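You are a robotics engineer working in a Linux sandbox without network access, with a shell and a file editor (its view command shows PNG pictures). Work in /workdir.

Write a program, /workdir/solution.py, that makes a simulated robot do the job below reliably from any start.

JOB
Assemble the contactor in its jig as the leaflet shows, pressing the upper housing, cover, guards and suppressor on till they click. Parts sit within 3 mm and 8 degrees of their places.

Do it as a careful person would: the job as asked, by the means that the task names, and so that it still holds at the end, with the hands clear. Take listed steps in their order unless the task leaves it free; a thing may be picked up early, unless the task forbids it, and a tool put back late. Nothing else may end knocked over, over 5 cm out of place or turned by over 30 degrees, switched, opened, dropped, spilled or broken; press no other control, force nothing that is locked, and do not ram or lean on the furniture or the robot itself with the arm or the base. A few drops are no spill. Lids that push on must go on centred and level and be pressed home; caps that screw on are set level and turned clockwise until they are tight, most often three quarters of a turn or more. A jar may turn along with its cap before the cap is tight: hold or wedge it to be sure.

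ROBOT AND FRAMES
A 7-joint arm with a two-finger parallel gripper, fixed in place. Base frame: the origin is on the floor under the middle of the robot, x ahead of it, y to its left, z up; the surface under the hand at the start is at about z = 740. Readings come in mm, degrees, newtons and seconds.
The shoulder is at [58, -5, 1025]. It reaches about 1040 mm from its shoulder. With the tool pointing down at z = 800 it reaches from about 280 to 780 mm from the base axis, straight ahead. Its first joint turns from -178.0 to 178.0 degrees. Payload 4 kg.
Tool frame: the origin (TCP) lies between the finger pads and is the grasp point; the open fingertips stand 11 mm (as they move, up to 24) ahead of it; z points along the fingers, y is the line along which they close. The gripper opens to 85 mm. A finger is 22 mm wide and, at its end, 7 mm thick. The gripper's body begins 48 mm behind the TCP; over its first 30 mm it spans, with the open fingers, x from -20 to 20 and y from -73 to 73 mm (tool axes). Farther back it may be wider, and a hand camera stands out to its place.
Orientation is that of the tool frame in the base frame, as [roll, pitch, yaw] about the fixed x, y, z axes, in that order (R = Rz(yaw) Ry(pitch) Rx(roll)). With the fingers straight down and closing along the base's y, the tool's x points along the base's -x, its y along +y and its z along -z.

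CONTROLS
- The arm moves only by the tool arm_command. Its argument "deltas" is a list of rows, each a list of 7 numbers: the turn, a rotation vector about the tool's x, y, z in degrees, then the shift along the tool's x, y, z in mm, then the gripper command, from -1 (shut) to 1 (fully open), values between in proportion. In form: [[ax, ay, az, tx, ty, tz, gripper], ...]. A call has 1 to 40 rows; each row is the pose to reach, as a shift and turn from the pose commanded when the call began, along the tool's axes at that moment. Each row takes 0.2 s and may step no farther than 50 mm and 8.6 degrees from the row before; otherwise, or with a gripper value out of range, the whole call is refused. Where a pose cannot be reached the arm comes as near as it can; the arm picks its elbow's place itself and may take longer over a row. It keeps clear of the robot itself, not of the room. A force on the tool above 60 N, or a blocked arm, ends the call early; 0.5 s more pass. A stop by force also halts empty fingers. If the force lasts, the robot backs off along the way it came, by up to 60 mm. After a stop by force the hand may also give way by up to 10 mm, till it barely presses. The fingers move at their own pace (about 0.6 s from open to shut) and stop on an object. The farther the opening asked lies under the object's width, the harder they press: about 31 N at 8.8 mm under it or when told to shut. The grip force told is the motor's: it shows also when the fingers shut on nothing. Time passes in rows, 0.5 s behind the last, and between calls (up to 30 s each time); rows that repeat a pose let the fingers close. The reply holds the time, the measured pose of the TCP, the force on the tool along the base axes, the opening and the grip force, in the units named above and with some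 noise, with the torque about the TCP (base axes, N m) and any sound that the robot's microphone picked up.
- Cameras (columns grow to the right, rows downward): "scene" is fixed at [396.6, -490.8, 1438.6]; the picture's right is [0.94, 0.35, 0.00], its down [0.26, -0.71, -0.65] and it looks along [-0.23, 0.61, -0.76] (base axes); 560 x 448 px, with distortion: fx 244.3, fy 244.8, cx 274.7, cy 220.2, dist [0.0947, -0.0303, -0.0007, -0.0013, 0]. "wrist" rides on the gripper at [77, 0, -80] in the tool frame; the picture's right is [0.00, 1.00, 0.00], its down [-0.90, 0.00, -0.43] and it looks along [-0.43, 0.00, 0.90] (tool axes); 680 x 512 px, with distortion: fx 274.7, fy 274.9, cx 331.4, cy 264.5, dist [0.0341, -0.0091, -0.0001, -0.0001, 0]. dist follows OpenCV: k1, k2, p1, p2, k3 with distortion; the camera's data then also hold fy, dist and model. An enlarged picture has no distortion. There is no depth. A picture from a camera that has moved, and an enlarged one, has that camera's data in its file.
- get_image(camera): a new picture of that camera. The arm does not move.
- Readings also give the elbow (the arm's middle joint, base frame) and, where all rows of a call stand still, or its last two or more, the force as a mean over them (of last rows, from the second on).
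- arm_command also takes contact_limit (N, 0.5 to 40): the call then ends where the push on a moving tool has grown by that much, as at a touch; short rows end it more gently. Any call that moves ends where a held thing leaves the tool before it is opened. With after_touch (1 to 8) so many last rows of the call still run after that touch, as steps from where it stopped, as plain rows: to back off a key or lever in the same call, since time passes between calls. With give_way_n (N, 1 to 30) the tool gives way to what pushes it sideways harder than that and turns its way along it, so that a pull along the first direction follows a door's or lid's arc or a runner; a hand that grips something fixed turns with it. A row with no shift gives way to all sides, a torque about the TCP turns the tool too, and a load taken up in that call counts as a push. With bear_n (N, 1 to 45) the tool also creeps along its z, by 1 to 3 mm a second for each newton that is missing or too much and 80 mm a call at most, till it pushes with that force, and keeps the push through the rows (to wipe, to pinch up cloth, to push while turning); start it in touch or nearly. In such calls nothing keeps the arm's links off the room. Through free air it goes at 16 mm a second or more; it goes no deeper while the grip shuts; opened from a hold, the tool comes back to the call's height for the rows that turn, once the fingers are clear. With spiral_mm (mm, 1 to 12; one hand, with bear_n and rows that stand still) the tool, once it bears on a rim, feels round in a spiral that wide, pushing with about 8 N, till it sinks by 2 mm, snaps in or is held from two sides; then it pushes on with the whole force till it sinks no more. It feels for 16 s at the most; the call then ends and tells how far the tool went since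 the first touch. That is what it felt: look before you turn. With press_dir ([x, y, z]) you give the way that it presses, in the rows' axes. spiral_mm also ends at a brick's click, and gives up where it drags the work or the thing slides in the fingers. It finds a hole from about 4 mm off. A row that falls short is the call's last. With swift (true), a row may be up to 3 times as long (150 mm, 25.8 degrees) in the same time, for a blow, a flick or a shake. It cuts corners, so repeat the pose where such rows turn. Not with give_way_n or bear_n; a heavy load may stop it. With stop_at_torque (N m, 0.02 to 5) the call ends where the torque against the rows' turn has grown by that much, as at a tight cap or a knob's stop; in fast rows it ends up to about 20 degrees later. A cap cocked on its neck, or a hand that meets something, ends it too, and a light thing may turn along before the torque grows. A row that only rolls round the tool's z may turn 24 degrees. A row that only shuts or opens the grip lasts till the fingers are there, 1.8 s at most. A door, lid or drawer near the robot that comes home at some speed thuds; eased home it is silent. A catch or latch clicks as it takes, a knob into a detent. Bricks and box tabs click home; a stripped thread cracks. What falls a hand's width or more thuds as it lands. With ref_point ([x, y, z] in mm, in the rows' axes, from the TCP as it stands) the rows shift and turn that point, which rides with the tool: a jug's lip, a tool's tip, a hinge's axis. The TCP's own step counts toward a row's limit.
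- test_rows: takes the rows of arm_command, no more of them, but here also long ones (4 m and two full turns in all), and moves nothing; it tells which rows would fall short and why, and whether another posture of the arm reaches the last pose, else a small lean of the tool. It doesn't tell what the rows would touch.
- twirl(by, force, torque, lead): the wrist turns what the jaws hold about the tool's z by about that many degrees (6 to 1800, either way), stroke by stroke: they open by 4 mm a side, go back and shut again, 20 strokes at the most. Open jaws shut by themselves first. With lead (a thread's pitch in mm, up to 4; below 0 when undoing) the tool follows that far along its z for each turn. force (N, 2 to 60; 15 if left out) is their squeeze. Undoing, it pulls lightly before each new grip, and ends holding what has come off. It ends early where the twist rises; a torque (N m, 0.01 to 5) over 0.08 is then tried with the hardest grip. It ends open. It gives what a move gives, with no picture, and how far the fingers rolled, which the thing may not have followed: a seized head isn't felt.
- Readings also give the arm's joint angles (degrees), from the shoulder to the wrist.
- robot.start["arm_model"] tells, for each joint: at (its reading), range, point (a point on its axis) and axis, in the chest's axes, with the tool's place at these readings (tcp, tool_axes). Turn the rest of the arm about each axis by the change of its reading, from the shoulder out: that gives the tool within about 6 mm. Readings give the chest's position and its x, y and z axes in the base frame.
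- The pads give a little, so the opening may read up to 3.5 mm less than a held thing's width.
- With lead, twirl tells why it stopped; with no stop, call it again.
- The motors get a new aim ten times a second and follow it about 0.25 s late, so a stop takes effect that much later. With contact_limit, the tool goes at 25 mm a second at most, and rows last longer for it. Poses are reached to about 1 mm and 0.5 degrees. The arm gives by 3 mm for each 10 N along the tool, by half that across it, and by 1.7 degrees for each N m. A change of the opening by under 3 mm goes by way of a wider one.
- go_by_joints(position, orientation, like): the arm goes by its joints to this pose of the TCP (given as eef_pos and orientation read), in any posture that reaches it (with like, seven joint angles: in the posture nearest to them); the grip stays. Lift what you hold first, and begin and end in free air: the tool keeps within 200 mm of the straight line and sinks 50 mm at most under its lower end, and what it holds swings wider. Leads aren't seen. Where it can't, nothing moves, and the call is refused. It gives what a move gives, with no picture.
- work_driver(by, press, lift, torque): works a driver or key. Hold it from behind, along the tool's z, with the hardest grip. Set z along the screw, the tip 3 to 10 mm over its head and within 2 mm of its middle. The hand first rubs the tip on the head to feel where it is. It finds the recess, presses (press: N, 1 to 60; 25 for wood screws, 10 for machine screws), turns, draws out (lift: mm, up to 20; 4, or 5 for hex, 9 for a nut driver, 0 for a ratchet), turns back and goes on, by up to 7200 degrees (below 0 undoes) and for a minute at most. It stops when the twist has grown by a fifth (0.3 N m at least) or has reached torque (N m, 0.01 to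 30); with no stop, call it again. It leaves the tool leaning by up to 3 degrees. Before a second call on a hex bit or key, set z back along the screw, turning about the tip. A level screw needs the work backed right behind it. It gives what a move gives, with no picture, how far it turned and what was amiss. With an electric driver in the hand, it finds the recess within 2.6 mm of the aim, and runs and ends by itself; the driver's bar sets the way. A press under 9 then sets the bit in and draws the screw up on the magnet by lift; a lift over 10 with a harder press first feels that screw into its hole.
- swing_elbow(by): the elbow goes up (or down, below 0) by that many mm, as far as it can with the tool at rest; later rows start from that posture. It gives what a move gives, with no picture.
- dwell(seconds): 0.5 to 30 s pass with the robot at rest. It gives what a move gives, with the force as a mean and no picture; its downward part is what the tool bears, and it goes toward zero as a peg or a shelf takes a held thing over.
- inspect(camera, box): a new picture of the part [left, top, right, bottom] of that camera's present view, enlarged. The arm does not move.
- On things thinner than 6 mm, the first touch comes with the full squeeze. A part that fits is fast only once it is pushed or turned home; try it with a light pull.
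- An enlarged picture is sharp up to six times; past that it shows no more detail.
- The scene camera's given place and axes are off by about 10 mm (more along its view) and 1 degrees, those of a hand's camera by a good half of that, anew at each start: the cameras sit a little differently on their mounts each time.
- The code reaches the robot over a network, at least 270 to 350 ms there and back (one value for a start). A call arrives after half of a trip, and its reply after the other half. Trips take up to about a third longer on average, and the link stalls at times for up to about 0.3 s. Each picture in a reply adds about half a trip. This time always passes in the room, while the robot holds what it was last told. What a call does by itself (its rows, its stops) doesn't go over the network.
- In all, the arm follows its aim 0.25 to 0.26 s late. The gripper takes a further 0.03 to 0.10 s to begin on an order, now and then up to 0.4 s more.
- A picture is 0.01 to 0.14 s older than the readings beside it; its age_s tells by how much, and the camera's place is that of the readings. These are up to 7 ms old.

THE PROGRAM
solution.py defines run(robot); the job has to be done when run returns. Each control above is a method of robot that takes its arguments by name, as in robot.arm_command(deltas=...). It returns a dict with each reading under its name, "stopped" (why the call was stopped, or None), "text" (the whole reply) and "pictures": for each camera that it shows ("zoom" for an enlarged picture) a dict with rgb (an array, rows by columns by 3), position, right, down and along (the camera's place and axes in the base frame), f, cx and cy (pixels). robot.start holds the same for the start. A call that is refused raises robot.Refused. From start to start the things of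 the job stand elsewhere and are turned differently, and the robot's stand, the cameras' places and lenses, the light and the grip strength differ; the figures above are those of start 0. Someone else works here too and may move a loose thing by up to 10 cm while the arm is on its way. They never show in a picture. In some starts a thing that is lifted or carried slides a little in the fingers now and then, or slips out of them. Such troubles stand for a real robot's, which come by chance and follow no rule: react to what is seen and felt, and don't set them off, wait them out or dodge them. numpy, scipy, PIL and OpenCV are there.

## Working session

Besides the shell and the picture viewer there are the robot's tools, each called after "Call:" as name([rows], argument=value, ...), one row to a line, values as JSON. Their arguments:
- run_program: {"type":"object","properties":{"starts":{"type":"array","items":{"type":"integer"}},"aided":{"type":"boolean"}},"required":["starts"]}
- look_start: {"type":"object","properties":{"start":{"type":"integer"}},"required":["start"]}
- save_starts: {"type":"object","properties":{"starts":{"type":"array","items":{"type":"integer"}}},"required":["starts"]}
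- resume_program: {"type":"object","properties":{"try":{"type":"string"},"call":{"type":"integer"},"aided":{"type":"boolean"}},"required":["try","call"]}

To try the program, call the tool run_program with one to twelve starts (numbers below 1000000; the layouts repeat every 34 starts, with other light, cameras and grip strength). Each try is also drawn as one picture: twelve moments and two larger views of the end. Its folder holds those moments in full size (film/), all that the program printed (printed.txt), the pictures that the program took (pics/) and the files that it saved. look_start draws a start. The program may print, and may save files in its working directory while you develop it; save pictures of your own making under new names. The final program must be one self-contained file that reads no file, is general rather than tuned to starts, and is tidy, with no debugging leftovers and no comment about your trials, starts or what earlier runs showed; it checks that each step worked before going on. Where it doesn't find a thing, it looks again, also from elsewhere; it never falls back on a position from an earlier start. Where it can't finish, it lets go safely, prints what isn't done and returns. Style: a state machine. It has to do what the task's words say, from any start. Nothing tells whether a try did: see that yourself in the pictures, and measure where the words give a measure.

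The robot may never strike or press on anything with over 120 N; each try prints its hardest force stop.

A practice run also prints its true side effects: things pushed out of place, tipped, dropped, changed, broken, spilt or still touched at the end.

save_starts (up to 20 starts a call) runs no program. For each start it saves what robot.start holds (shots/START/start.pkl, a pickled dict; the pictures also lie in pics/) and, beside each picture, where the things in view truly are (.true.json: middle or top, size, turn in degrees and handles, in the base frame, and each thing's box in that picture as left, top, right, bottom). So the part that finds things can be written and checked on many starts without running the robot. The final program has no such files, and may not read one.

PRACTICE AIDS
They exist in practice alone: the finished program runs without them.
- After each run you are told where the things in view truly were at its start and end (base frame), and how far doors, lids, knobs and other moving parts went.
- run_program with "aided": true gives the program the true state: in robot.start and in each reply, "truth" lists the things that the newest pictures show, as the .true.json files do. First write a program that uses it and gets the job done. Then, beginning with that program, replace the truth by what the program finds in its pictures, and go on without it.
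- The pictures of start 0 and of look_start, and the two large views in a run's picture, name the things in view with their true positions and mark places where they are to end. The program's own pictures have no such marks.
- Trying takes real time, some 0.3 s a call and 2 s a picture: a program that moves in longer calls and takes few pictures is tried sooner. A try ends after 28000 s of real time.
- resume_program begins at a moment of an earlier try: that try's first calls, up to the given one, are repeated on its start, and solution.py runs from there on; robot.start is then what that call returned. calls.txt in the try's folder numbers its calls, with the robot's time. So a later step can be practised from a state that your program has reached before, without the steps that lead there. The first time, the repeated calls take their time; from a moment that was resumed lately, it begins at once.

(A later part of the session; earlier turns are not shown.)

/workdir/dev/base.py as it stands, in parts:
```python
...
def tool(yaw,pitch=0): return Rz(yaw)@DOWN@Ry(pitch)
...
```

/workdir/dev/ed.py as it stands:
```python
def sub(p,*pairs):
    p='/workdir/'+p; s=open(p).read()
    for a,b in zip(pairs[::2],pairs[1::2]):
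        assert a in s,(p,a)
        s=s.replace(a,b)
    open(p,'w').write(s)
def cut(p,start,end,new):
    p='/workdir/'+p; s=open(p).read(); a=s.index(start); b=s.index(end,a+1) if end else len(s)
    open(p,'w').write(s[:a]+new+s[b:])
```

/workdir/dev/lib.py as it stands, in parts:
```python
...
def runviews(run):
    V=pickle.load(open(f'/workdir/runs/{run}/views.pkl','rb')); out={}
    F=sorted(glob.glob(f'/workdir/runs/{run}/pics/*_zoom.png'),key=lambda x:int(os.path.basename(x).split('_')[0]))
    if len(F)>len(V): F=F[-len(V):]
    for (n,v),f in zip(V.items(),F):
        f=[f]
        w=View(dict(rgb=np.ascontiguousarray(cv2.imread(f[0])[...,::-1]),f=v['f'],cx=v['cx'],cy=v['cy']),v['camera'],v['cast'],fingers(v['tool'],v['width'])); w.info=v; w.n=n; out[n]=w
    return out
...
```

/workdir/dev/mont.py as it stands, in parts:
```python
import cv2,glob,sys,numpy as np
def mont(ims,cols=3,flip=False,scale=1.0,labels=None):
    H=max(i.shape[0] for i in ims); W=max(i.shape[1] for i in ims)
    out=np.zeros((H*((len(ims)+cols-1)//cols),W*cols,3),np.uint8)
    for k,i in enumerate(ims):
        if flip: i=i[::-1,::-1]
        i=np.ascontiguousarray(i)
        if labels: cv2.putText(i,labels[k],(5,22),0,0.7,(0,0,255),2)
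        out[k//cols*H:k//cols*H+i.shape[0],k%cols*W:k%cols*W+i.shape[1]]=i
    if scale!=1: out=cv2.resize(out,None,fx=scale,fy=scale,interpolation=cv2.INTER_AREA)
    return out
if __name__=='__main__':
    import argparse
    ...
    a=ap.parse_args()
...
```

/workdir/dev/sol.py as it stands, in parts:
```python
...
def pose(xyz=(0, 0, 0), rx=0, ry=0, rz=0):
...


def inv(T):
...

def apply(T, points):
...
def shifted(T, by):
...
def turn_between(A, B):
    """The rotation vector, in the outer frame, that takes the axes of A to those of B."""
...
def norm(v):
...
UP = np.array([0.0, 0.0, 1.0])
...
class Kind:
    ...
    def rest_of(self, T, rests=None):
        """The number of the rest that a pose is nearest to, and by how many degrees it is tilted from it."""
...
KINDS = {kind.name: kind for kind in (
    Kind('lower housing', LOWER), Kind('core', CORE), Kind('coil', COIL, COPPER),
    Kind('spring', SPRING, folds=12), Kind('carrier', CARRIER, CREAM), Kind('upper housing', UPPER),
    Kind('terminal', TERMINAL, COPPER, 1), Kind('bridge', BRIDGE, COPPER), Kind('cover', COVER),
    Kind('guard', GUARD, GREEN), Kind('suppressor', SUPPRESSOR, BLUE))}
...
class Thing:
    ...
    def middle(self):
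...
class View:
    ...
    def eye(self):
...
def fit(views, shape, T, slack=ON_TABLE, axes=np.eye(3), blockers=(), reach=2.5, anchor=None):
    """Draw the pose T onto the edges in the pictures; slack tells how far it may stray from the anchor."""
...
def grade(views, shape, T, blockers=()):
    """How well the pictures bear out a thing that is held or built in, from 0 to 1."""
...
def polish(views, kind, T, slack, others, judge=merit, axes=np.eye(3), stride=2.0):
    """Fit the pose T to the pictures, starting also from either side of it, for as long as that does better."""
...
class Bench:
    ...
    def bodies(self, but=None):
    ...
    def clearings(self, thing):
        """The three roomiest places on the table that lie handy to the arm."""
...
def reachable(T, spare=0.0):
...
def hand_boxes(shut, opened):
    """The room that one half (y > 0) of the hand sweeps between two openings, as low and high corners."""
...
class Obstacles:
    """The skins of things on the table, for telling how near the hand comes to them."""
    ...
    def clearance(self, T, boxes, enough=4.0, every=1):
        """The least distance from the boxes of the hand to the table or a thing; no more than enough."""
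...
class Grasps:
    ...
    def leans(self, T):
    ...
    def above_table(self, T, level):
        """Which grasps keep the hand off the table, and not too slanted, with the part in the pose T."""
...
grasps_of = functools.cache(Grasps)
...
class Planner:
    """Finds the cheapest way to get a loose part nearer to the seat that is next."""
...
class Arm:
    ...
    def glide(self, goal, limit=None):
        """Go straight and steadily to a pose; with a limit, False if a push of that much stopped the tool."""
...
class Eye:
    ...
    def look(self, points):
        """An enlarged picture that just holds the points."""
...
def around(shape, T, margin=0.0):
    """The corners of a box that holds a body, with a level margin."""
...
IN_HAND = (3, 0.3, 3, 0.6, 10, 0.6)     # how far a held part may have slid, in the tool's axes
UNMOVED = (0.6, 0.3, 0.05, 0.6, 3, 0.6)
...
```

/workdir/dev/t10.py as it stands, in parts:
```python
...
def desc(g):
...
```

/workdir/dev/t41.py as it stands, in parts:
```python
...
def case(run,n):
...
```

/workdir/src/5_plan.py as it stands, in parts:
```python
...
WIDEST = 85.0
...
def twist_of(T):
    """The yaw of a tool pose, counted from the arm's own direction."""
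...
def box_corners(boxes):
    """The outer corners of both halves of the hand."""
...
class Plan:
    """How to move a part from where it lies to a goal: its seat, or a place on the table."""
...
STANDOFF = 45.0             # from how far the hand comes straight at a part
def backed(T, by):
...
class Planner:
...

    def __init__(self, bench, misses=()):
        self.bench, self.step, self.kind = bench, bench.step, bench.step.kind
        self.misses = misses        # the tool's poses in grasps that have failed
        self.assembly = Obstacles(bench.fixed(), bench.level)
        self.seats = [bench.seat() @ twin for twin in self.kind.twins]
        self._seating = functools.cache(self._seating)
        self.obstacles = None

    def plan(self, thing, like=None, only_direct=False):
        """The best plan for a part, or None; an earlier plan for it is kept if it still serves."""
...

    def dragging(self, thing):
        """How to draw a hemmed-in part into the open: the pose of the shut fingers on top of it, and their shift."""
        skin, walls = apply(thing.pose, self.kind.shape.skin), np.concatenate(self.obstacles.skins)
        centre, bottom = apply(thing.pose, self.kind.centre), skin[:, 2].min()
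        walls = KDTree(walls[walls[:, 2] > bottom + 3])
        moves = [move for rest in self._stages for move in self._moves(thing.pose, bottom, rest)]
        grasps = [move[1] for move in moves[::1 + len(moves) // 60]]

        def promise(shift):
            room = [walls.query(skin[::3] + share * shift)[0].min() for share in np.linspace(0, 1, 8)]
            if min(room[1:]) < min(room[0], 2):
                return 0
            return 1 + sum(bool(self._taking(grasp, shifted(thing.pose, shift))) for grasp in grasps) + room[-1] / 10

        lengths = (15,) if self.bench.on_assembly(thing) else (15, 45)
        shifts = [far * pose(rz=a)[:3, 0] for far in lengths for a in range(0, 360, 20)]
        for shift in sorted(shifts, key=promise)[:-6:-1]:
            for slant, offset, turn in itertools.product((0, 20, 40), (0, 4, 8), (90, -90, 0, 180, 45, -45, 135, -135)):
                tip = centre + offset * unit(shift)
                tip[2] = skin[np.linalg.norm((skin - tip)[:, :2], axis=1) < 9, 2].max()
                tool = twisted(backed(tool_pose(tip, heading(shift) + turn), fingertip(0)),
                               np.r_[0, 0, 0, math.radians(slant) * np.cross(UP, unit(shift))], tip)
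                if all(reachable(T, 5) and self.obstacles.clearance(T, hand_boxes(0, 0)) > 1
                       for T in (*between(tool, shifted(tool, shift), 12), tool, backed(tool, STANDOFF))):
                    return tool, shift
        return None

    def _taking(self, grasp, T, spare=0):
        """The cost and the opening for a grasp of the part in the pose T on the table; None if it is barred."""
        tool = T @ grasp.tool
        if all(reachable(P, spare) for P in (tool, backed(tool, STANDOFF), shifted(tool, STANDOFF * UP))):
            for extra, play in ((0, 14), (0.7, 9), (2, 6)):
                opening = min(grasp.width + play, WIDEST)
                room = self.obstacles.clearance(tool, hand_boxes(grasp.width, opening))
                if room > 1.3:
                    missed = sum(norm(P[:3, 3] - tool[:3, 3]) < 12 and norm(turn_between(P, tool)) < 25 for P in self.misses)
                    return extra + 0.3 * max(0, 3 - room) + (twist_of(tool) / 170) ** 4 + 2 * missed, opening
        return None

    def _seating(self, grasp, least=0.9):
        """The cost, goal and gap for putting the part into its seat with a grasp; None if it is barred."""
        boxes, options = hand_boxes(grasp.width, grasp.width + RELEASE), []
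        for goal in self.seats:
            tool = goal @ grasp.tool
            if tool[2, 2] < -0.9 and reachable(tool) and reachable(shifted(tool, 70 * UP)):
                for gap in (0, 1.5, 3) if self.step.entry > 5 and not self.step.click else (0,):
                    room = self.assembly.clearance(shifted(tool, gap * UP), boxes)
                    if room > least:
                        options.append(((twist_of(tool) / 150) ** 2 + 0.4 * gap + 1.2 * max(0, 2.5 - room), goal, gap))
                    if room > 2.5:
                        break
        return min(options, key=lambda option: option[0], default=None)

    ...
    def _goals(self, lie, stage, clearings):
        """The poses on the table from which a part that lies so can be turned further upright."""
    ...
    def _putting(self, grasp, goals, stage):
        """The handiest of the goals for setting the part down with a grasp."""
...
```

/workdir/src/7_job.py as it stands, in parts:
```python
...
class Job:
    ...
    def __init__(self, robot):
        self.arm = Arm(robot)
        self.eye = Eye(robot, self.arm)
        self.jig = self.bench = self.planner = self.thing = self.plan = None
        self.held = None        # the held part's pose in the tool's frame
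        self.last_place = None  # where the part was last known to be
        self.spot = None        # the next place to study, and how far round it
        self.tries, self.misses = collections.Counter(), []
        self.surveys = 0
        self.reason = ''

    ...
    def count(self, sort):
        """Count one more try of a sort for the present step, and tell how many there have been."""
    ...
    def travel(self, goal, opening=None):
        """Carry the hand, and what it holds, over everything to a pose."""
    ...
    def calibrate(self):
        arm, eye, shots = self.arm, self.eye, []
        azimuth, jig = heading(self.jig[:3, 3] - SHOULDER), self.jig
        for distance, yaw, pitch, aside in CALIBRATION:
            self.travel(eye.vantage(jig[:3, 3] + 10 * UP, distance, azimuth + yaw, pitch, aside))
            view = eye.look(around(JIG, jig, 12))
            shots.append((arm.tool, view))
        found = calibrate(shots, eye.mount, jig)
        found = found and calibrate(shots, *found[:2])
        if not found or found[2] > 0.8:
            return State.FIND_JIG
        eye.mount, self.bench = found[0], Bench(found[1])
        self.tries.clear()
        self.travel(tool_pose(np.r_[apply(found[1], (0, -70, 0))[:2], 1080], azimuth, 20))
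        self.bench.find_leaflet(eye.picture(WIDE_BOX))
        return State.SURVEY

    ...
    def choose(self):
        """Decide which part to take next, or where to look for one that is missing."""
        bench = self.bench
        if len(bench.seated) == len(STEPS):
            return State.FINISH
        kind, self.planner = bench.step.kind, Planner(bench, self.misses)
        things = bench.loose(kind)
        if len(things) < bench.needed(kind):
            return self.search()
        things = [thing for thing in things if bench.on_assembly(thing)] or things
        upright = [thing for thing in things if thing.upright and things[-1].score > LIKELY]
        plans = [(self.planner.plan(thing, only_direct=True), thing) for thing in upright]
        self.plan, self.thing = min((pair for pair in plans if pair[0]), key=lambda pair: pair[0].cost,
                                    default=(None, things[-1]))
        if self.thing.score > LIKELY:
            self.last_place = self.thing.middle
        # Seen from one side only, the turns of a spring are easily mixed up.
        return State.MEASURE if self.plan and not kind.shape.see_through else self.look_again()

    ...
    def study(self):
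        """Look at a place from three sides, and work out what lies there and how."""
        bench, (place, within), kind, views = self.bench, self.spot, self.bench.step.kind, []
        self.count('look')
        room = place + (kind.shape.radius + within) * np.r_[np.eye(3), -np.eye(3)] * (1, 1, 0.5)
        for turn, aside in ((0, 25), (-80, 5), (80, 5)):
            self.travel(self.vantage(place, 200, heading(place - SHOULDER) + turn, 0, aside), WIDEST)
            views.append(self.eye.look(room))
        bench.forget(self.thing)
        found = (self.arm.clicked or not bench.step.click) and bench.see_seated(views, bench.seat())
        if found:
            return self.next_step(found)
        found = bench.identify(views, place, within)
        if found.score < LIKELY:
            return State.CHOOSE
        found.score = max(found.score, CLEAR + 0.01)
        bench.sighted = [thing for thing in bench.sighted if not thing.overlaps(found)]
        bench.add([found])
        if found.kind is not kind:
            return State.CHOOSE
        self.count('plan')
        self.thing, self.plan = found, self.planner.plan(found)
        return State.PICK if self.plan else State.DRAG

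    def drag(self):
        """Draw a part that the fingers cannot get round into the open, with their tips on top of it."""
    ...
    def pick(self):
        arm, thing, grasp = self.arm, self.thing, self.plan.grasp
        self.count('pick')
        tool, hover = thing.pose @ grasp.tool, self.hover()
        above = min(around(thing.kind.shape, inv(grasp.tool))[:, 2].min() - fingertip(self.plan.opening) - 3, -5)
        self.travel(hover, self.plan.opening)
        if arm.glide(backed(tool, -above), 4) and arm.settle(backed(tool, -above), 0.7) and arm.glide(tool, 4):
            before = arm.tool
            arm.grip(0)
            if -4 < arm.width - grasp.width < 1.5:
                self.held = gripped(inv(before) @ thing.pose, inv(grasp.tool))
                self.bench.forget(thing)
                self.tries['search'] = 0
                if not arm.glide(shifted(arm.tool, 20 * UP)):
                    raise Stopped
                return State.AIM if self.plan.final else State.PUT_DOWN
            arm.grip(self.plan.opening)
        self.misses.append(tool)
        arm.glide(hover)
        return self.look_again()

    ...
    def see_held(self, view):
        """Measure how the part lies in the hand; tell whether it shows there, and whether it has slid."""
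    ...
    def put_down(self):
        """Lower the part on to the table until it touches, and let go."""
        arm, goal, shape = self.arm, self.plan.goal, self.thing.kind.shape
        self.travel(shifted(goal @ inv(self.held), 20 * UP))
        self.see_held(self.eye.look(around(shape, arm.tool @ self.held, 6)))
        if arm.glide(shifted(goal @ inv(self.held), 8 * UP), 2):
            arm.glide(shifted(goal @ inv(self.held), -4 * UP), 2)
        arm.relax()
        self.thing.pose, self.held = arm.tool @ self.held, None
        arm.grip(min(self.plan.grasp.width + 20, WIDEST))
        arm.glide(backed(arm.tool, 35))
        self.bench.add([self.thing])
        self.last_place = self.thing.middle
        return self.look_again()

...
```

View /tmp/m.png

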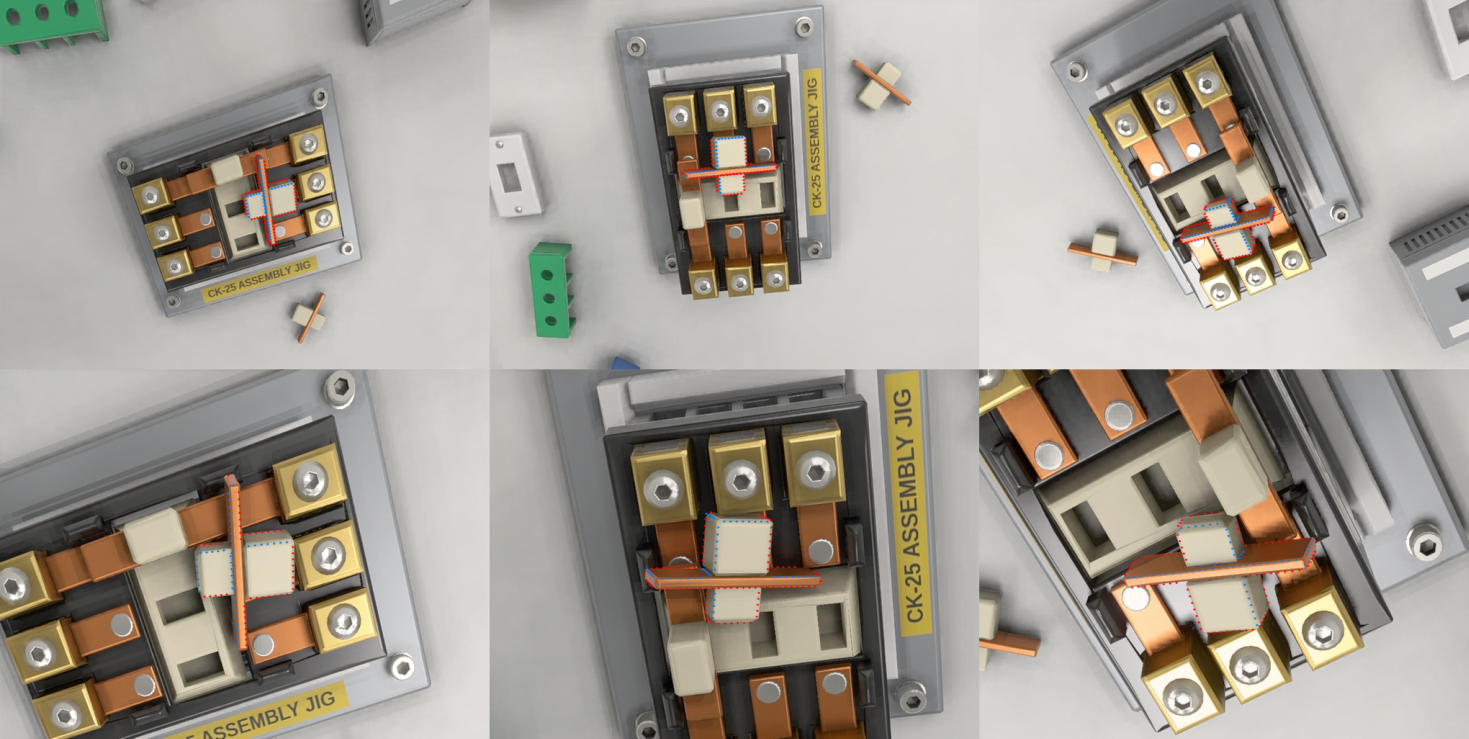

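View /tmp/n.png

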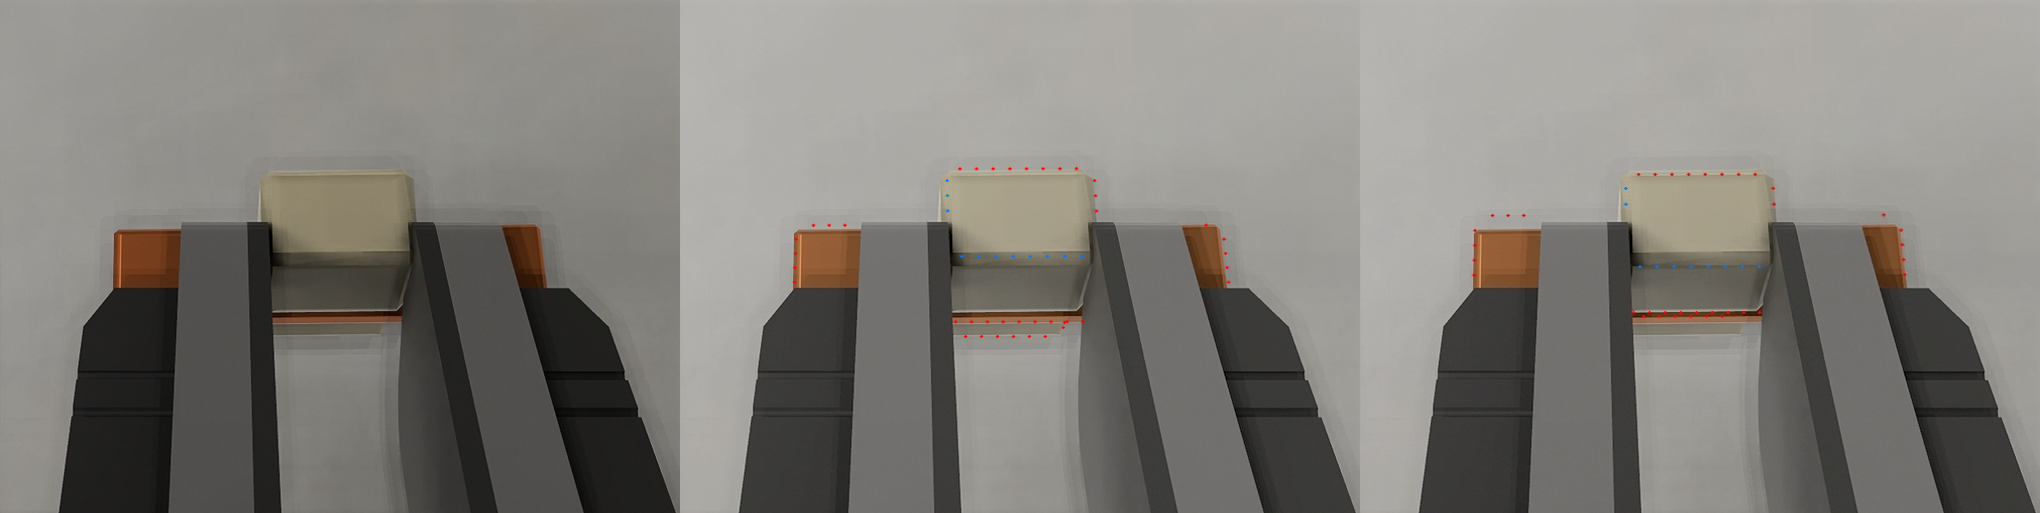

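```bash
cd /workdir/dev; export OMP_NUM_THREADS=1 OPENBLAS_NUM_THREADS=1; cat > t43.py <<'EOF'
from lib import *
import re,sys
for run in sys.argv[1:]:
    V=runviews(run)
    for n,v in V.items():
        i=v.info
        if i['state']!='PUT_DOWN': continue
        kind=KINDS[i['thing'][0]]; tool=i['tool']; exp=tool@i['held']; sh=kind.shape
        T=fit([v],sh,exp,UNMOVED,tool[:3,:3],reach=2); gu=grade([v],sh,T)
        m=polish([v],kind,exp,IN_HAND,[],grade,tool[:3,:3])
        d=lambda T:(apply(inv(tool)@T,sh.middle)-apply(i['held'],sh.middle),turn_between(i['held'],inv(tool)@T)[1])
        tr=i['truth']; tr=tr['things'] if isinstance(tr,dict) else tr
        c=[(norm(np.array(q['centre'])-apply(exp,sh.middle)),q) for q in tr or [] if kind.name.split()[0] in q['name'] and 'centre' in q]
        q=min(c,key=lambda x:x[0])[1] if c else None
        tilt=lambda T:math.degrees(math.acos(np.clip(T[2,2],-1,1)))
        print(run,n,kind.name,'exp %.2f'%grade([v],sh,exp),'unm %.2f %s %.1f'%(gu,*d(T)),'mov %.2f %s %.1f'%(m.score,*d(m.pose)),'*' if m.score>gu+.05 else ' ','| true',q and (tool[:3,:3].T@(q['centre']-apply(exp,sh.middle))).round(1),q and q['tilt'],'tilts %.0f %.0f %.0f'%(tilt(exp),tilt(T),tilt(m.pose)))
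EOF
python t43.py 027_start47 027_start40 027_start38 | cut -c1-200
```

```text
027_start47 394 terminal exp 0.66 unm 0.71 [ 0.16 -0.04  0.  ] 0.7 mov 0.74 [-0.38 -0.08  0.97] 1.2   | true [0.5 0.  0.9] 0 tilts 0 1 1
027_start47 486 bridge exp 0.64 unm 0.70 [-0.28 -0.02  0.  ] 0.3 mov 0.72 [-0.6   0.    0.43] 1.5   | true [-0.  -0.1  0.9] 90 tilts 90 90 92
027_start47 510 bridge exp 0.59 unm 0.69 [0.12 0.07 0.  ] 2.3 mov 0.70 [-0.01  0.08  0.24] 2.4   | true [ 0.3 -0.   0.8] 0 tilts 0 2 2
027_start47 605 bridge exp 0.70 unm 0.72 [-0.14  0.03  0.  ] 0.7 mov 0.73 [-0.43  0.05  0.42] 1.4   | true [-0.2  0.4  0.7] 90 tilts 90 91 92
027_start47 632 bridge exp 0.53 unm 0.66 [ 0.48 -0.09  0.  ] 2.3 mov 0.75 [ 0.46 -0.08  1.48] 7.1 * | true [ 0.6 -0.1  0.6] 0 tilts 0 2 7
027_start47 654 bridge exp 0.61 unm 0.69 [ 0.07 -0.08  0.  ] 2.0 mov 0.74 [ 0.53 -0.08  0.79] 6.9 * | true [ 0.4 -0.2  0.4] 1 tilts 0 2 7
027_start47 676 bridge exp 0.64 unm 0.69 [-0.2  -0.02 -0.  ] 1.8 mov 0.76 [ 0.13 -0.02  0.94] 6.7 * | true [0.2 0.  0.1] 1 tilts 0 2 7
027_start47 698 bridge exp 0.65 unm 0.70 [-0.13 -0.04  0.  ] 2.1 mov 0.76 [ 0.18 -0.03  0.88] 7.1 * | true [ 0.1 -0.3  0.8] 1 tilts 0 2 7
027_start47 720 bridge exp 0.56 unm 0.66 [ 0.36 -0.06  0.  ] 3.6 mov 0.74 [ 0.1  -0.05  1.45] 7.7 * | true [ 0.  -0.2  1.4] 1 tilts 0 3 8
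027_start47 742 bridge exp 0.65 unm 0.68 [-0.07  0.04  0.  ] 1.7 mov 0.75 [0.09 0.07 1.  ] 7.0 * | true [ 0.  -0.5  0.3] 0 tilts 0 2 7
027_start47 764 bridge exp 0.59 unm 0.69 [0.14 0.02 0.  ] 2.2 mov 0.76 [0.33 0.05 1.18] 6.9 * | true [ 0.3 -0.3  0.4] 1 tilts 1 3 7
027_start47 787 bridge exp 0.56 unm 0.68 [ 0.3 -0.1  0. ] 2.3 mov 0.75 [ 0.41 -0.08  1.35] 7.0 * | true [0.2 0.5 0.8] 0 tilts 0 2 7
027_start47 809 bridge exp 0.65 unm 0.66 [-0.09  0.02  0.  ] 1.0 mov 0.76 [0.09 0.03 0.77] 7.0 * | true [ 0.4 -0.3 -0.1] 0 tilts 0 1 7
027_start47 831 bridge exp 0.65 unm 0.68 [-0.16 -0.08  0.  ] 1.7 mov 0.75 [ 0.04 -0.06  1.09] 6.6 * | true [ 0.6 -0.1  0.5] 1 tilts 0 2 7
027_start47 853 bridge exp 0.62 unm 0.68 [-0.21 -0.11  0.  ] 2.2 mov 0.76 [ 0.02 -0.11  1.02] 7.0 * | true [-0.1  0.4  0.3] 1 tilts 0 2 7
027_start40 365 terminal exp 0.63 unm 0.74 [ 0.26 -0.2   0.  ] 0.1 mov 0.74 [-0.3  -0.16  0.7 ] -0.1   | true [-0.1 -0.6  0.3] 179 tilts 180 180 180
027_start40 387 terminal exp 0.68 unm 0.74 [ 0.22 -0.09  0.  ] 1.0 mov 0.76 [-0.52 -0.05  1.21] 2.2   | true [ 0.4 -0.2  0.2] 90 tilts 90 89 87
027_start40 409 terminal exp 0.68 unm 0.73 [-0.02 -0.17  0.  ] 1.6 mov 0.73 [-0.09 -0.17  0.09] 1.7   | true [-0.6  0.2  0.2] 1 tilts 0 1 1
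027_start40 509 bridge exp 0.56 unm 0.62 [ 0.28 -0.08  0.  ] 1.0 mov 0.65 [ 0.09 -0.05  0.41] 2.6   | true [-0.8  0.3  0.7] 89 tilts 90 89 87
027_start40 531 bridge exp 0.51 unm 0.63 [ 0.35 -0.1   0.  ] 2.0 mov 0.69 [ 0.47 -0.07  1.26] 5.7 * | true [ 0.3 -0.1  0.2] 1 tilts 0 2 6
027_start40 588 bridge exp 0.31 unm 0.32 [-0.01 -0.07 -0.  ] 0.3 mov 0.54 [ 2.09 -0.18  2.81] -7.0 * | true [-0.3  0.1  0.7] 34 tilts 136 136 143
027_start40 664 bridge exp 0.50 unm 0.67 [ 0.45 -0.11  0.  ] 0.7 mov 0.70 [ 0.06 -0.06  0.72] 1.9   | true [0.4 0.2 0.7] 90 tilts 90 90 88
027_start40 686 bridge exp 0.58 unm 0.64 [ 0.2  -0.11  0.  ] 1.3 mov 0.66 [-0.12 -0.08  1.09] 4.7   | true [-0.7  0.2  0.5] 0 tilts 0 1 5
027_start40 734 bridge exp 0.68 unm 0.71 [ 0.08 -0.16  0.  ] 0.9 mov 0.73 [-0.25 -0.15  0.36] 3.2   | true [-0.4  0.3 -0.2] 92 tilts 90 91 93
027_start40 757 bridge exp 0.55 unm 0.63 [ 0.21 -0.19  0.  ] 1.4 mov 0.73 [ 0.06 -0.18  1.21] 6.1 * | true [-0.2  0.2  0.2] 0 tilts 0 1 6
027_start40 853 guard exp 0.68 unm 0.74 [ 0.25 -0.2   0.  ] -0.6 mov 0.74 [ 0.29 -0.2  -0.01] -0.7   | true None None tilts 90 89 89
027_start40 876 guard exp 0.65 unm 0.84 [-0.25 -0.23 -0.  ] 1.1 mov 0.84 [-0.13 -0.23 -0.08] 1.7   | true None None tilts 0 1 2
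027_start40 977 suppressor exp 0.71 unm 0.83 [ 0.25 -0.06  0.  ] -1.3 mov 0.83 [ 0.29 -0.06 -0.1 ] -1.4   | true None None tilts 0 1 1
027_start38 316 terminal exp 0.66 unm 0.70 [-0.18  0.09  0.  ] 0.4 mov 0.70 [-0.74  0.1   0.65] 0.1   | true [-0.3  0.5  0.9] 0 tilts 0 1 0
027_start38 450 bridge exp 0.00 unm 0.00 [ 0. -0.  0.] -0.0 mov 0.00 [ 0. -0.  0.] -0.0   | true [ 0.  -0.5  0.5] 91 tilts 90 90 90
027_start38 473 bridge exp 0.64 unm 0.76 [0.33 0.07 0.  ] 2.5 mov 0.78 [0.07 0.08 0.55] 3.1   | true [ 0.8 -0.3  0.6] 0 tilts 0 3 3
027_start38 522 bridge exp 0.43 unm 0.61 [-0.57  0.03 -0.  ] -0.6 mov 0.63 [-1.31  0.04  0.86] -0.7   | true [-0.6 -0.5  0.1] 0 tilts 0 1 1
027_start38 579 bridge exp 0.58 unm 0.65 [-0.22  0.03 -0.  ] 0.9 mov 0.66 [-0.48  0.03  0.3 ] 0.6   | true [-1.  -0.3  1.1] 0 tilts 0 1 1
027_start38 675 bridge exp 0.55 unm 0.61 [-0.41  0.17 -0.  ] -0.1 mov 0.64 [-1.02  0.16  0.37] -2.9   | true [-0.3  0.4  0.7] 90 tilts 90 90 93
027_start38 711 bridge exp 0.61 unm 0.62 [0.05 0.01 0.  ] 0.4 mov 0.69 [0.23 0.01 1.03] 5.5 * | true [-0.1 -0.1  1. ] 0 tilts 0 0 6
027_start38 826 guard exp 0.71 unm 0.74 [-0.05  0.01 -0.  ] 1.1 mov 0.74 [ 0.15  0.01 -0.32] 1.3   | true None None tilts 90 89 89
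027_start38 849 guard exp 0.71 unm 0.82 [-0.18  0.05 -0.  ] 1.5 mov 0.83 [ 0.11  0.05 -0.17] 2.9   | true None None tilts 0 2 3
```

```bash
cd /workdir/dev; export OMP_NUM_THREADS=1 OPENBLAS_NUM_THREADS=1; cat > t44.py <<'EOF'
from t41 import *
for run,n in (('027_start35',625),('027_start35',670),('027_start35',748),('027_start35',841),('026_start17',537),('026_start17',553),('026_start17',567),('026_start17',639),('026_start16',554),('026_start16',570),('023_start3',787)):
    b,t=case(run,n); P=Planner(b); P.obstacles=Obstacles(b.bodies(but=t),b.level)
    G=grasps_of(t.kind,True); t0=time.time()
    level=max(b.level,apply(t.pose,t.kind.shape.skin)[:,2].min()-4)
    idx=np.flatnonzero(G.above_table(t.pose,level))
    ok=[]
    for i in idx:
        tool=t.pose@G.tools[i]; w=G.widths[i]
        if reachable(tool):
            c=P.obstacles.clearance(tool,hand_boxes(w,w+6))
            if c>0.3: ok.append((i,c))
    print(run,n,apply(inv(b.jig),t.middle).round(),len(idx),'ok>1.3',sum(c>1.3 for i,c in ok),'ok>.3',len(ok),'%.0fs'%(time.time()-t0))
    rests=[[G.above_table(r@tw,0) for tw in t.kind.twins[:2]] for r in t.kind.rests]
    for i,c in sorted([o for o in ok if o[1]>1.3],key=lambda o:G.costs[o[0]])[:3]:
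        print('    ',desc(G.grasp(i)),'cost %.1f room %.1f lean %.0f'%(G.costs[i],c,G.leans(t.pose)[i]),[k for k,r in enumerate(rests) if any(x[i] for x in r)])
EOF
python t44.py
```

```text
027_start35 625 [14. -0. 85.] 3361 ok>1.3 0 ok>.3 2 3s
027_start35 670 [16.  4. 86.] 4245 ok>1.3 0 ok>.3 37 2s
027_start35 748 [17.  3. 85.] 4033 ok>1.3 0 ok>.3 33 2s
027_start35 841 [17.  4. 86.] 4212 ok>1.3 0 ok>.3 37 2s
026_start17 537 [11. -4. 86.] 1986 ok>1.3 0 ok>.3 7 2s
026_start17 553 [11.  3. 85.] 4075 ok>1.3 0 ok>.3 0 6s
026_start17 567 [11.  3. 85.] 3884 ok>1.3 0 ok>.3 2 5s
026_start17 639 [12.  2. 86.] 2502 ok>1.3 0 ok>.3 2 3s
026_start16 554 [15.  6. 86.] 4535 ok>1.3 0 ok>.3 1 3s
026_start16 570 [15.  5. 86.] 4696 ok>1.3 0 ok>.3 4 4s
023_start3 787 [ 43. 173.   4.] 782 ok>1.3 5 ok>.3 9 1s
     close x w10 ahead [ 0.  1. -0.] cam [ 0  0 -1] tip [ 0.    2.01 -4.09]  cost 7.5 room 2.1 lean 0 [2]
     close x w10 ahead [ 0.  1. -0.] cam [ 0  0 -1] tip [ 0.    2.01 -5.34]  cost 8.3 room 2.1 lean 0 [2]
     close x w10 ahead [ 0.  1. -0.] cam [ 0  0 -1] tip [ 0.    1.01 -4.09]  cost 8.9 room 3.1 lean 0 [2]
```

```bash
cd /workdir/dev; export OMP_NUM_THREADS=1 OPENBLAS_NUM_THREADS=1; sed -i 's/if o\[1\]>1.3\],key=lambda o:G.costs\[o\[0\]\])\[:3\]/if o[1]>-1],key=lambda o:G.costs[o[0]]-5*o[1])[:2]/; s/hand_boxes(w,w+6)/hand_boxes(w,w+4)/' t44.py; python t44.py
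```

```text
027_start35 625 [14. -0. 85.] 3361 ok>1.3 0 ok>.3 6 3s
     close z w2 ahead [0.42 0.91 0.  ] cam [-1  0  0] tip [20.04 -4.34  9.  ]  cost 7.8 room 0.5 lean 11 [2]
     close z w2 ahead [0.42 0.91 0.  ] cam [1 0 0] tip [20.04 -4.34  9.  ]  cost 7.8 room 0.5 lean 11 [2]
027_start35 670 [16.  4. 86.] 4245 ok>1.3 18 ok>.3 76 3s
     close z w2 ahead [-0.42 -0.91  0.  ] cam [1 0 0] tip [20.25 -3.9   9.  ]  cost 6.5 room 1.6 lean 8 []
     close z w2 ahead [-0.42 -0.91  0.  ] cam [1 0 0] tip [20.67 -2.99  9.  ]  cost 7.4 room 1.7 lean 8 []
027_start35 748 [17.  3. 85.] 4033 ok>1.3 18 ok>.3 54 3s
     close z w2 ahead [-0.26 -0.97  0.  ] cam [1 0 0] tip [20.19 -1.92  9.  ]  cost 6.9 room 1.6 lean 6 []
     close z w2 ahead [-0.42 -0.91  0.  ] cam [1 0 0] tip [21.1  -2.08  9.  ]  cost 9.0 room 2.0 lean 9 []
027_start35 841 [17.  4. 86.] 4212 ok>1.3 18 ok>.3 75 2s
     close z w2 ahead [-0.42 -0.91  0.  ] cam [1 0 0] tip [20.25 -3.9   9.  ]  cost 6.5 room 1.6 lean 8 []
     close z w2 ahead [-0.42 -0.91  0.  ] cam [1 0 0] tip [20.67 -2.99  9.  ]  cost 7.4 room 1.8 lean 8 []
026_start17 537 [11. -4. 86.] 1986 ok>1.3 0 ok>.3 7 3s
     close z w2 ahead [ 0.71 -0.71  0.  ] cam [1 1 0] tip [20.77  7.52  9.  ]  cost 8.7 room 1.3 lean 42 [2]
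     close z w2 ahead [ 0.71 -0.71  0.  ] cam [-1 -1  0] tip [20.77  7.52  9.  ]  cost 8.7 room 1.3 lean 42 [2]
026_start17 553 [11.  3. 85.] 4075 ok>1.3 0 ok>.3 2 6s
     close z w2 ahead [-0.71  0.71  0.  ] cam [-1 -1  0] tip [ 4.11 -7.64  9.  ]  cost 8.2 room 0.3 lean 28 [2]
     close z w2 ahead [-0.71  0.71  0.  ] cam [1 1 0] tip [ 4.11 -7.64  9.  ]  cost 8.2 room 0.3 lean 28 [2]
026_start17 567 [11.  3. 85.] 3884 ok>1.3 0 ok>.3 4 6s
     close x w10 ahead [ 0.    1.   -0.09] cam [0 0 1] tip [ 0.   -0.03 -5.41]  cost 10.1 room 0.8 lean 15 [2]
     close x w10 ahead [ 0.    1.   -0.09] cam [ 0  0 -1] tip [ 0.   -0.03 -5.41]  cost 10.1 room 0.8 lean 15 [2]
026_start17 639 [12.  2. 86.] 2502 ok>1.3 0 ok>.3 2 4s
     close x w10 ahead [ 0.    0.91 -0.42] cam [0 0 1] tip [ 0.   -2.38 -6.04]  cost 9.0 room 0.9 lean 16 []
     close x w10 ahead [ 0.    0.91 -0.42] cam [ 0  0 -1] tip [ 0.   -2.38 -6.04]  cost 9.0 room 0.9 lean 16 []
026_start16 554 [15.  6. 86.] 4535 ok>1.3 0 ok>.3 1 4s
     close z w22 ahead [-0.42 -0.91  0.  ] cam [1 0 0] tip [-5.53  2.92 11.  ]  cost 8.1 room 0.5 lean 8 [2]
026_start16 570 [15.  5. 86.] 4696 ok>1.3 0 ok>.3 4 4s
     close z w22 ahead [0.42 0.91 0.  ] cam [-1  0  0] tip [ 5.53 -2.92 11.  ]  cost 8.1 room 0.8 lean 9 [2]
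     close z w22 ahead [0.42 0.91 0.  ] cam [-1  0  0] tip [ 3.33 -1.73 11.  ]  cost 7.3 room 0.5 lean 9 []
023_start3 787 [ 43. 173.   4.] 782 ok>1.3 8 ok>.3 20 1s
     close x w10 ahead [ 0.  1. -0.] cam [ 0  0 -1] tip [ 0.    1.01 -4.09]  cost 8.9 room 3.1 lean 0 [2]
     close x w10 ahead [ 0.  1. -0.] cam [ 0  0 -1] tip [ 0.    1.01 -5.34]  cost 9.8 room 3.1 lean 0 [2]
```

```bash
cd /workdir/dev; export OMP_NUM_THREADS=1 OPENBLAS_NUM_THREADS=1; python - <<'EOF'
from ed import *
cut('src/5_plan.py',"    def _taking(self","    def _seating(self",'''    def _taking(self, grasp, T, spare=0, plays=(14, 9, 6), least=1.3):
        """The cost and the opening for a grasp of the loose part in the pose T; None if it is barred."""
        tool = T @ grasp.tool
        if all(reachable(P, spare) for P in (tool, backed(tool, STANDOFF), shifted(tool, STANDOFF * UP))):
            for play, extra in zip(plays, (0, 0.7, 2)):
                opening = min(grasp.width + play, WIDEST)
                room = self.obstacles.clearance(tool, hand_boxes(grasp.width, opening))
                if room > least:
                    tried = sum(norm(P[:3, 3] - grasp.tool[:3, 3]) < 12 and norm(turn_between(P, grasp.tool)) < 25
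                                for P in self.tried)
                    return extra + 1 / room - 0.25 + (twist_of(tool) / 170) ** 4 + 2 * tried, opening
        return None

''')
sub('src/5_plan.py','''    def __init__(self, bench, misses=()):''','''    def __init__(self, bench, tried=()):''',
"        self.misses = misses        # the tool's poses in grasps that have failed","        self.tried = tried          # the tool's poses, in the part's frame, that are better not used again",
'''    def dragging(self, thing):''','''    def extraction(self, thing):
        """The plan that lifts a hemmed-in part out with any grasp that fits, and lays it down as it comes."""
        grasps, T, options = grasps_of(self.kind, True), thing.pose, []
        bottom = apply(T, self.kind.shape.skin)[:, 2].min()
        for i in np.flatnonzero(grasps.above_table(T, max(self.bench.level, bottom - 8))):
            taking = self._taking(grasps.grasp(i), T, plays=(4.5,), least=0.3)
            if taking:
                options.append((grasps.costs[i] + 2 * taking[0], grasps.grasp(i), taking[1]))
        for cost, grasp, opening in sorted(options, key=lambda option: option[0])[:5]:
            hand = apply(T @ grasp.tool, box_corners(hand_boxes(grasp.width, grasp.width + 20)))
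            lie = shifted(T, -np.r_[thing.middle[:2], min(bottom, hand[:, 2].min() - 1.5)])
            goal = self._putting(grasp, self._goals(lie, 0, self.bench.clearings(thing)), 1)
            if goal is not None:
                return Plan(grasp, opening, goal, False, cost)
        return None

    def dragging(self, thing):''')
sub('src/7_job.py',
"        self.tries, self.misses = collections.Counter(), []\n","        self.tries = collections.Counter()\n        self.tried = []         # grasps of the present step that have failed or only led to a detour\n",
"Planner(bench, self.misses)","Planner(bench, self.tried)",
'''        self.count('plan')
        self.thing, self.plan = found, self.planner.plan(found)
''','''        self.thing, self.plan = found, self.planner.plan(found)
        if self.count('plan') % 2 and not self.plan:
            self.plan = self.planner.extraction(found)
''',
'''        self.travel(hover, self.plan.opening)
        if arm.glide(backed(tool, -above), 4)''','''        twins = [twin @ grasp.tool for twin in thing.kind.twins]
        self.travel(hover, self.plan.opening)
        if arm.glide(backed(tool, -above), 4)''',
'''                self.tries['search'] = 0
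''','''                self.tries['search'] = 0
                self.tried += [] if self.plan.final else twins
''',
"        self.misses.append(tool)\n","        self.tried += twins\n",
'''        arm, goal, shape = self.arm, self.plan.goal, self.thing.kind.shape
        self.travel(shifted(goal @ inv(self.held), 20 * UP))
        self.see_held(self.eye.look(around(shape, arm.tool @ self.held, 6)))
        if arm.glide(shifted(goal @ inv(self.held), 8 * UP), 2):
            arm.glide(shifted(goal @ inv(self.held), -4 * UP), 2)
''','''        arm, tool = self.arm, self.plan.goal @ inv(self.held)
        self.travel(shifted(tool, 20 * UP))
        if arm.glide(shifted(tool, 8 * UP), 2):
            arm.glide(shifted(tool, -4 * UP), 2)
''',
'''        self.tries.clear()
        self.arm.clicked = False
''','''        self.tries.clear()
        self.tried.clear()
        self.arm.clicked = False
''')
EOF
cat > t45.py <<'EOF'
from t41 import *
for run,n in (('027_start35',625),('027_start35',670),('027_start35',748),('026_start17',537),('026_start17',553),('026_start17',567),('026_start17',639),('026_start16',554),('026_start16',570),('023_start3',787)):
    b,t=case(run,n); P=Planner(b); t0=time.time(); p=P.plan(t); t1=time.time(); e=P.extraction(t)
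    print(run,n,bool(p),e and (desc(e.grasp),'open %.1f cost %.1f'%(e.opening,e.cost),e.goal[:3,3],t.kind.rest_of(e.goal),'room %.1f'%P.obstacles.clearance(t.pose@e.grasp.tool,hand_boxes(e.grasp.width,e.opening))),'%.0fs %.0fs'%(t1-t0,time.time()-t1),flush=True)
EOF
python t45.py
```

```text
027_start35 625 False ('close z w2 ahead [0.42 0.91 0.  ] cam [-1  0  0] tip [20.04 -4.34  9.  ] ', 'open 6.5 cost 11.6', array([505.84,  74.05, 750.15]), (2, 18.11061235336996), 'room 0.5') 3s 5s
027_start35 670 False ('close z w2 ahead [-0.26 -0.97  0.  ] cam [1 0 0] tip [18.47 -3.53  9.  ] ', 'open 6.5 cost 7.3', array([507.4 , -46.15, 750.85]), (2, 20.714870246076), 'room 0.8') 2s 4s
027_start35 748 False ('close z w2 ahead [-0.26 -0.97  0.  ] cam [1 0 0] tip [18.72 -2.57  9.  ] ', 'open 6.5 cost 7.7', array([507.43, -46.14, 750.2 ]), (2, 18.765907173530223), 'room 0.9') 2s 4s
026_start17 537 False ('close z w2 ahead [ 0.57 -0.82  0.  ] cam [1 1 0] tip [20.38  5.76  9.  ] ', 'open 6.5 cost 9.4', array([406.15, 309.67, 745.78]), (2, 15.516681902324416), 'room 1.1') 5s 6s
026_start17 553 False ('close z w2 ahead [-0.71  0.71  0.  ] cam [1 1 0] tip [ 4.11 -7.64  9.  ] ', 'open 6.5 cost 14.5', array([422.11, 295.13, 750.3 ]), (2, 17.5384331414549), 'room 0.3') 3s 9s
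026_start17 567 False ('close x w10 ahead [ 0.    1.   -0.09] cam [ 0  0 -1] tip [ 0.   -0.03 -5.41] ', 'open 14.5 cost 12.2', array([485.19, 185.87, 748.84]), (2, 13.138108893339233), 'room 0.8') 3s 9s
026_start17 639 False ('close x w10 ahead [ 0.    0.91 -0.42] cam [ 0  0 -1] tip [ 0.   -2.38 -6.04] ', 'open 14.5 cost 10.8', array([484.69, 186.84, 745.78]), (2, 12.16323690926642), 'room 0.9') 3s 7s
026_start16 554 False ('close z w22 ahead [-0.42 -0.91  0.  ] cam [1 0 0] tip [-5.53  2.92 11.  ] ', 'open 26.5 cost 11.3', array([386.53, 320.15, 748.82]), (2, 19.90277909251872), 'room 0.5') 2s 6s
026_start16 570 False ('close z w22 ahead [0.42 0.91 0.  ] cam [-1  0  0] tip [ 5.53 -2.92 11.  ] ', 'open 26.5 cost 10.1', array([386.51, 320.09, 748.82]), (2, 20.745297329407556), 'room 0.8') 2s 5s
023_start3 787 False ('close x w10 ahead [ 0.  1. -0.] cam [ 0  0 -1] tip [ 0.    2.01 -4.09] ', 'open 14.5 cost 9.3', array([443.64, 270.45, 744.12]), (2, 0.10521546060054406), 'room 2.1') 1s 1s
```

```bash
cd /workdir; grep -h -A6 "plan close z w[23] " runs/027_start*/log.txt | grep -v inspect | sed "s/  */ /g" | cut -c1-170 | head -40
```

```text
plan close z w2 ahead [ 0. -1. 0.] cam [ 1. 0. -0.] tip [18.75 -2.04 9. ] open 16 final False gap 0.0 cost 5.5
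 443 t1053 arm8 [ 8.82 10.67 139.09] r[-177.1 -8.6 124.7] F [0.6, -0.1, -0.5] w 15.6 g0 
 444 t1056 arm13 {'contact_limit': 4} [ 5.82 12.28 118.29] r[-177.1 -8.5 124.9] F [0.33, 0.01, -0.08] w 15.6 g0 
 445 t1059 arm7 {'contact_limit': 4} [ 4.92 13.08 109.09] r[-176.9 -9. 124.3] F [0.15, -0.11, 0.17] w 15.6 g0 
 446 t1060 arm1 [ 4.92 13.08 109.19] r[-176.9 -9. 124.3] F [0.03, 0.05, 0.09] w 2.2 g22 
 447 t1062 arm4 [ 4.22 12.58 129.69] r[-177. -9. 124.3] F [-0.12, 0.24, 0.05] w 2.2 g22 
== PUT_DOWN step 13 bridge (1716s)
--
plan close z w2 ahead [0. 1. 0.] cam [-1. 0. 0.] tip [18.75 1.04 9. ] open 16 final False gap 0.0 cost 5.9
 583 t1441 arm19 [ -23.24 -100.51 85.05] r[-179.7 0.1 50.8] F [0.3, -0.3, -0.3] w 15.7 g0 
 584 t1447 arm28 {'contact_limit': 4} [-23.04 -99.91 34.65] r[179.8 0.2 50.4] F [0.28, 0.4, -0.22] w 15.7 g0 
 585 t1449 arm6 {'contact_limit': 4} [-23.64 -99.81 26.95] r[179.8 0.1 50.4] F [0.03, 0.04, -0.08] w 15.7 g0 
 586 t1451 arm1 [ -24.24 -100.21 26.95] r[-179.6 0.2 50.4] F [0.22, 0.15, -0.01] w 2.5 g19 
 587 t1452 arm4 [ -23.44 -100.41 46.55] r[-179.7 0.2 50.4] F [-0.25, -0.19, 0.35] w 2.5 g19 
== PUT_DOWN step 14 bridge (2385s)
--
plan close z w2 ahead [0.26 0.97 0. ] cam [-1. 0. 0.] tip [18.59 -3.07 9. ] open 11 final False gap 0.0 cost 10.2
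 509 t1382 arm25 [ 20.07 -7.24 136.04] r[-163.5 16.7 39.7] F [0.4, -0.2, -0.7] w 11.4 g0 
 510 t1384 arm7 [ 23.37 -7.34 135.64] r[-178.6 29.7 -4.2] F [-1.1, 0.8, -0.1] w 11.4 g0 
 511 t1387 arm9 {'contact_limit': 4} [ 18.57 -7.94 124.24] r[-178.4 29.7 -4.1] F [-0.05, 0.18, -0.04] w 11.2 g0 
 512 t1390 arm9 {'contact_limit': 4} [ 11.57 -6.33 113.04] r[-178.4 29.7 -4.1] F [-0.06, 0.12, -0.29] w 11.2 g0 
 513 t1391 arm1 [ 11.57 -6.23 113.24] r[-178.4 29.7 -4.1] F [-0.28, 0.17, 0.02] w 2.5 g34 
 514 t1393 arm4 [ 11.77 -6.43 132.84] r[-178.4 29.7 -4.1] F [-0.19, 0.1, 0.27] w 2.5 g34 
```

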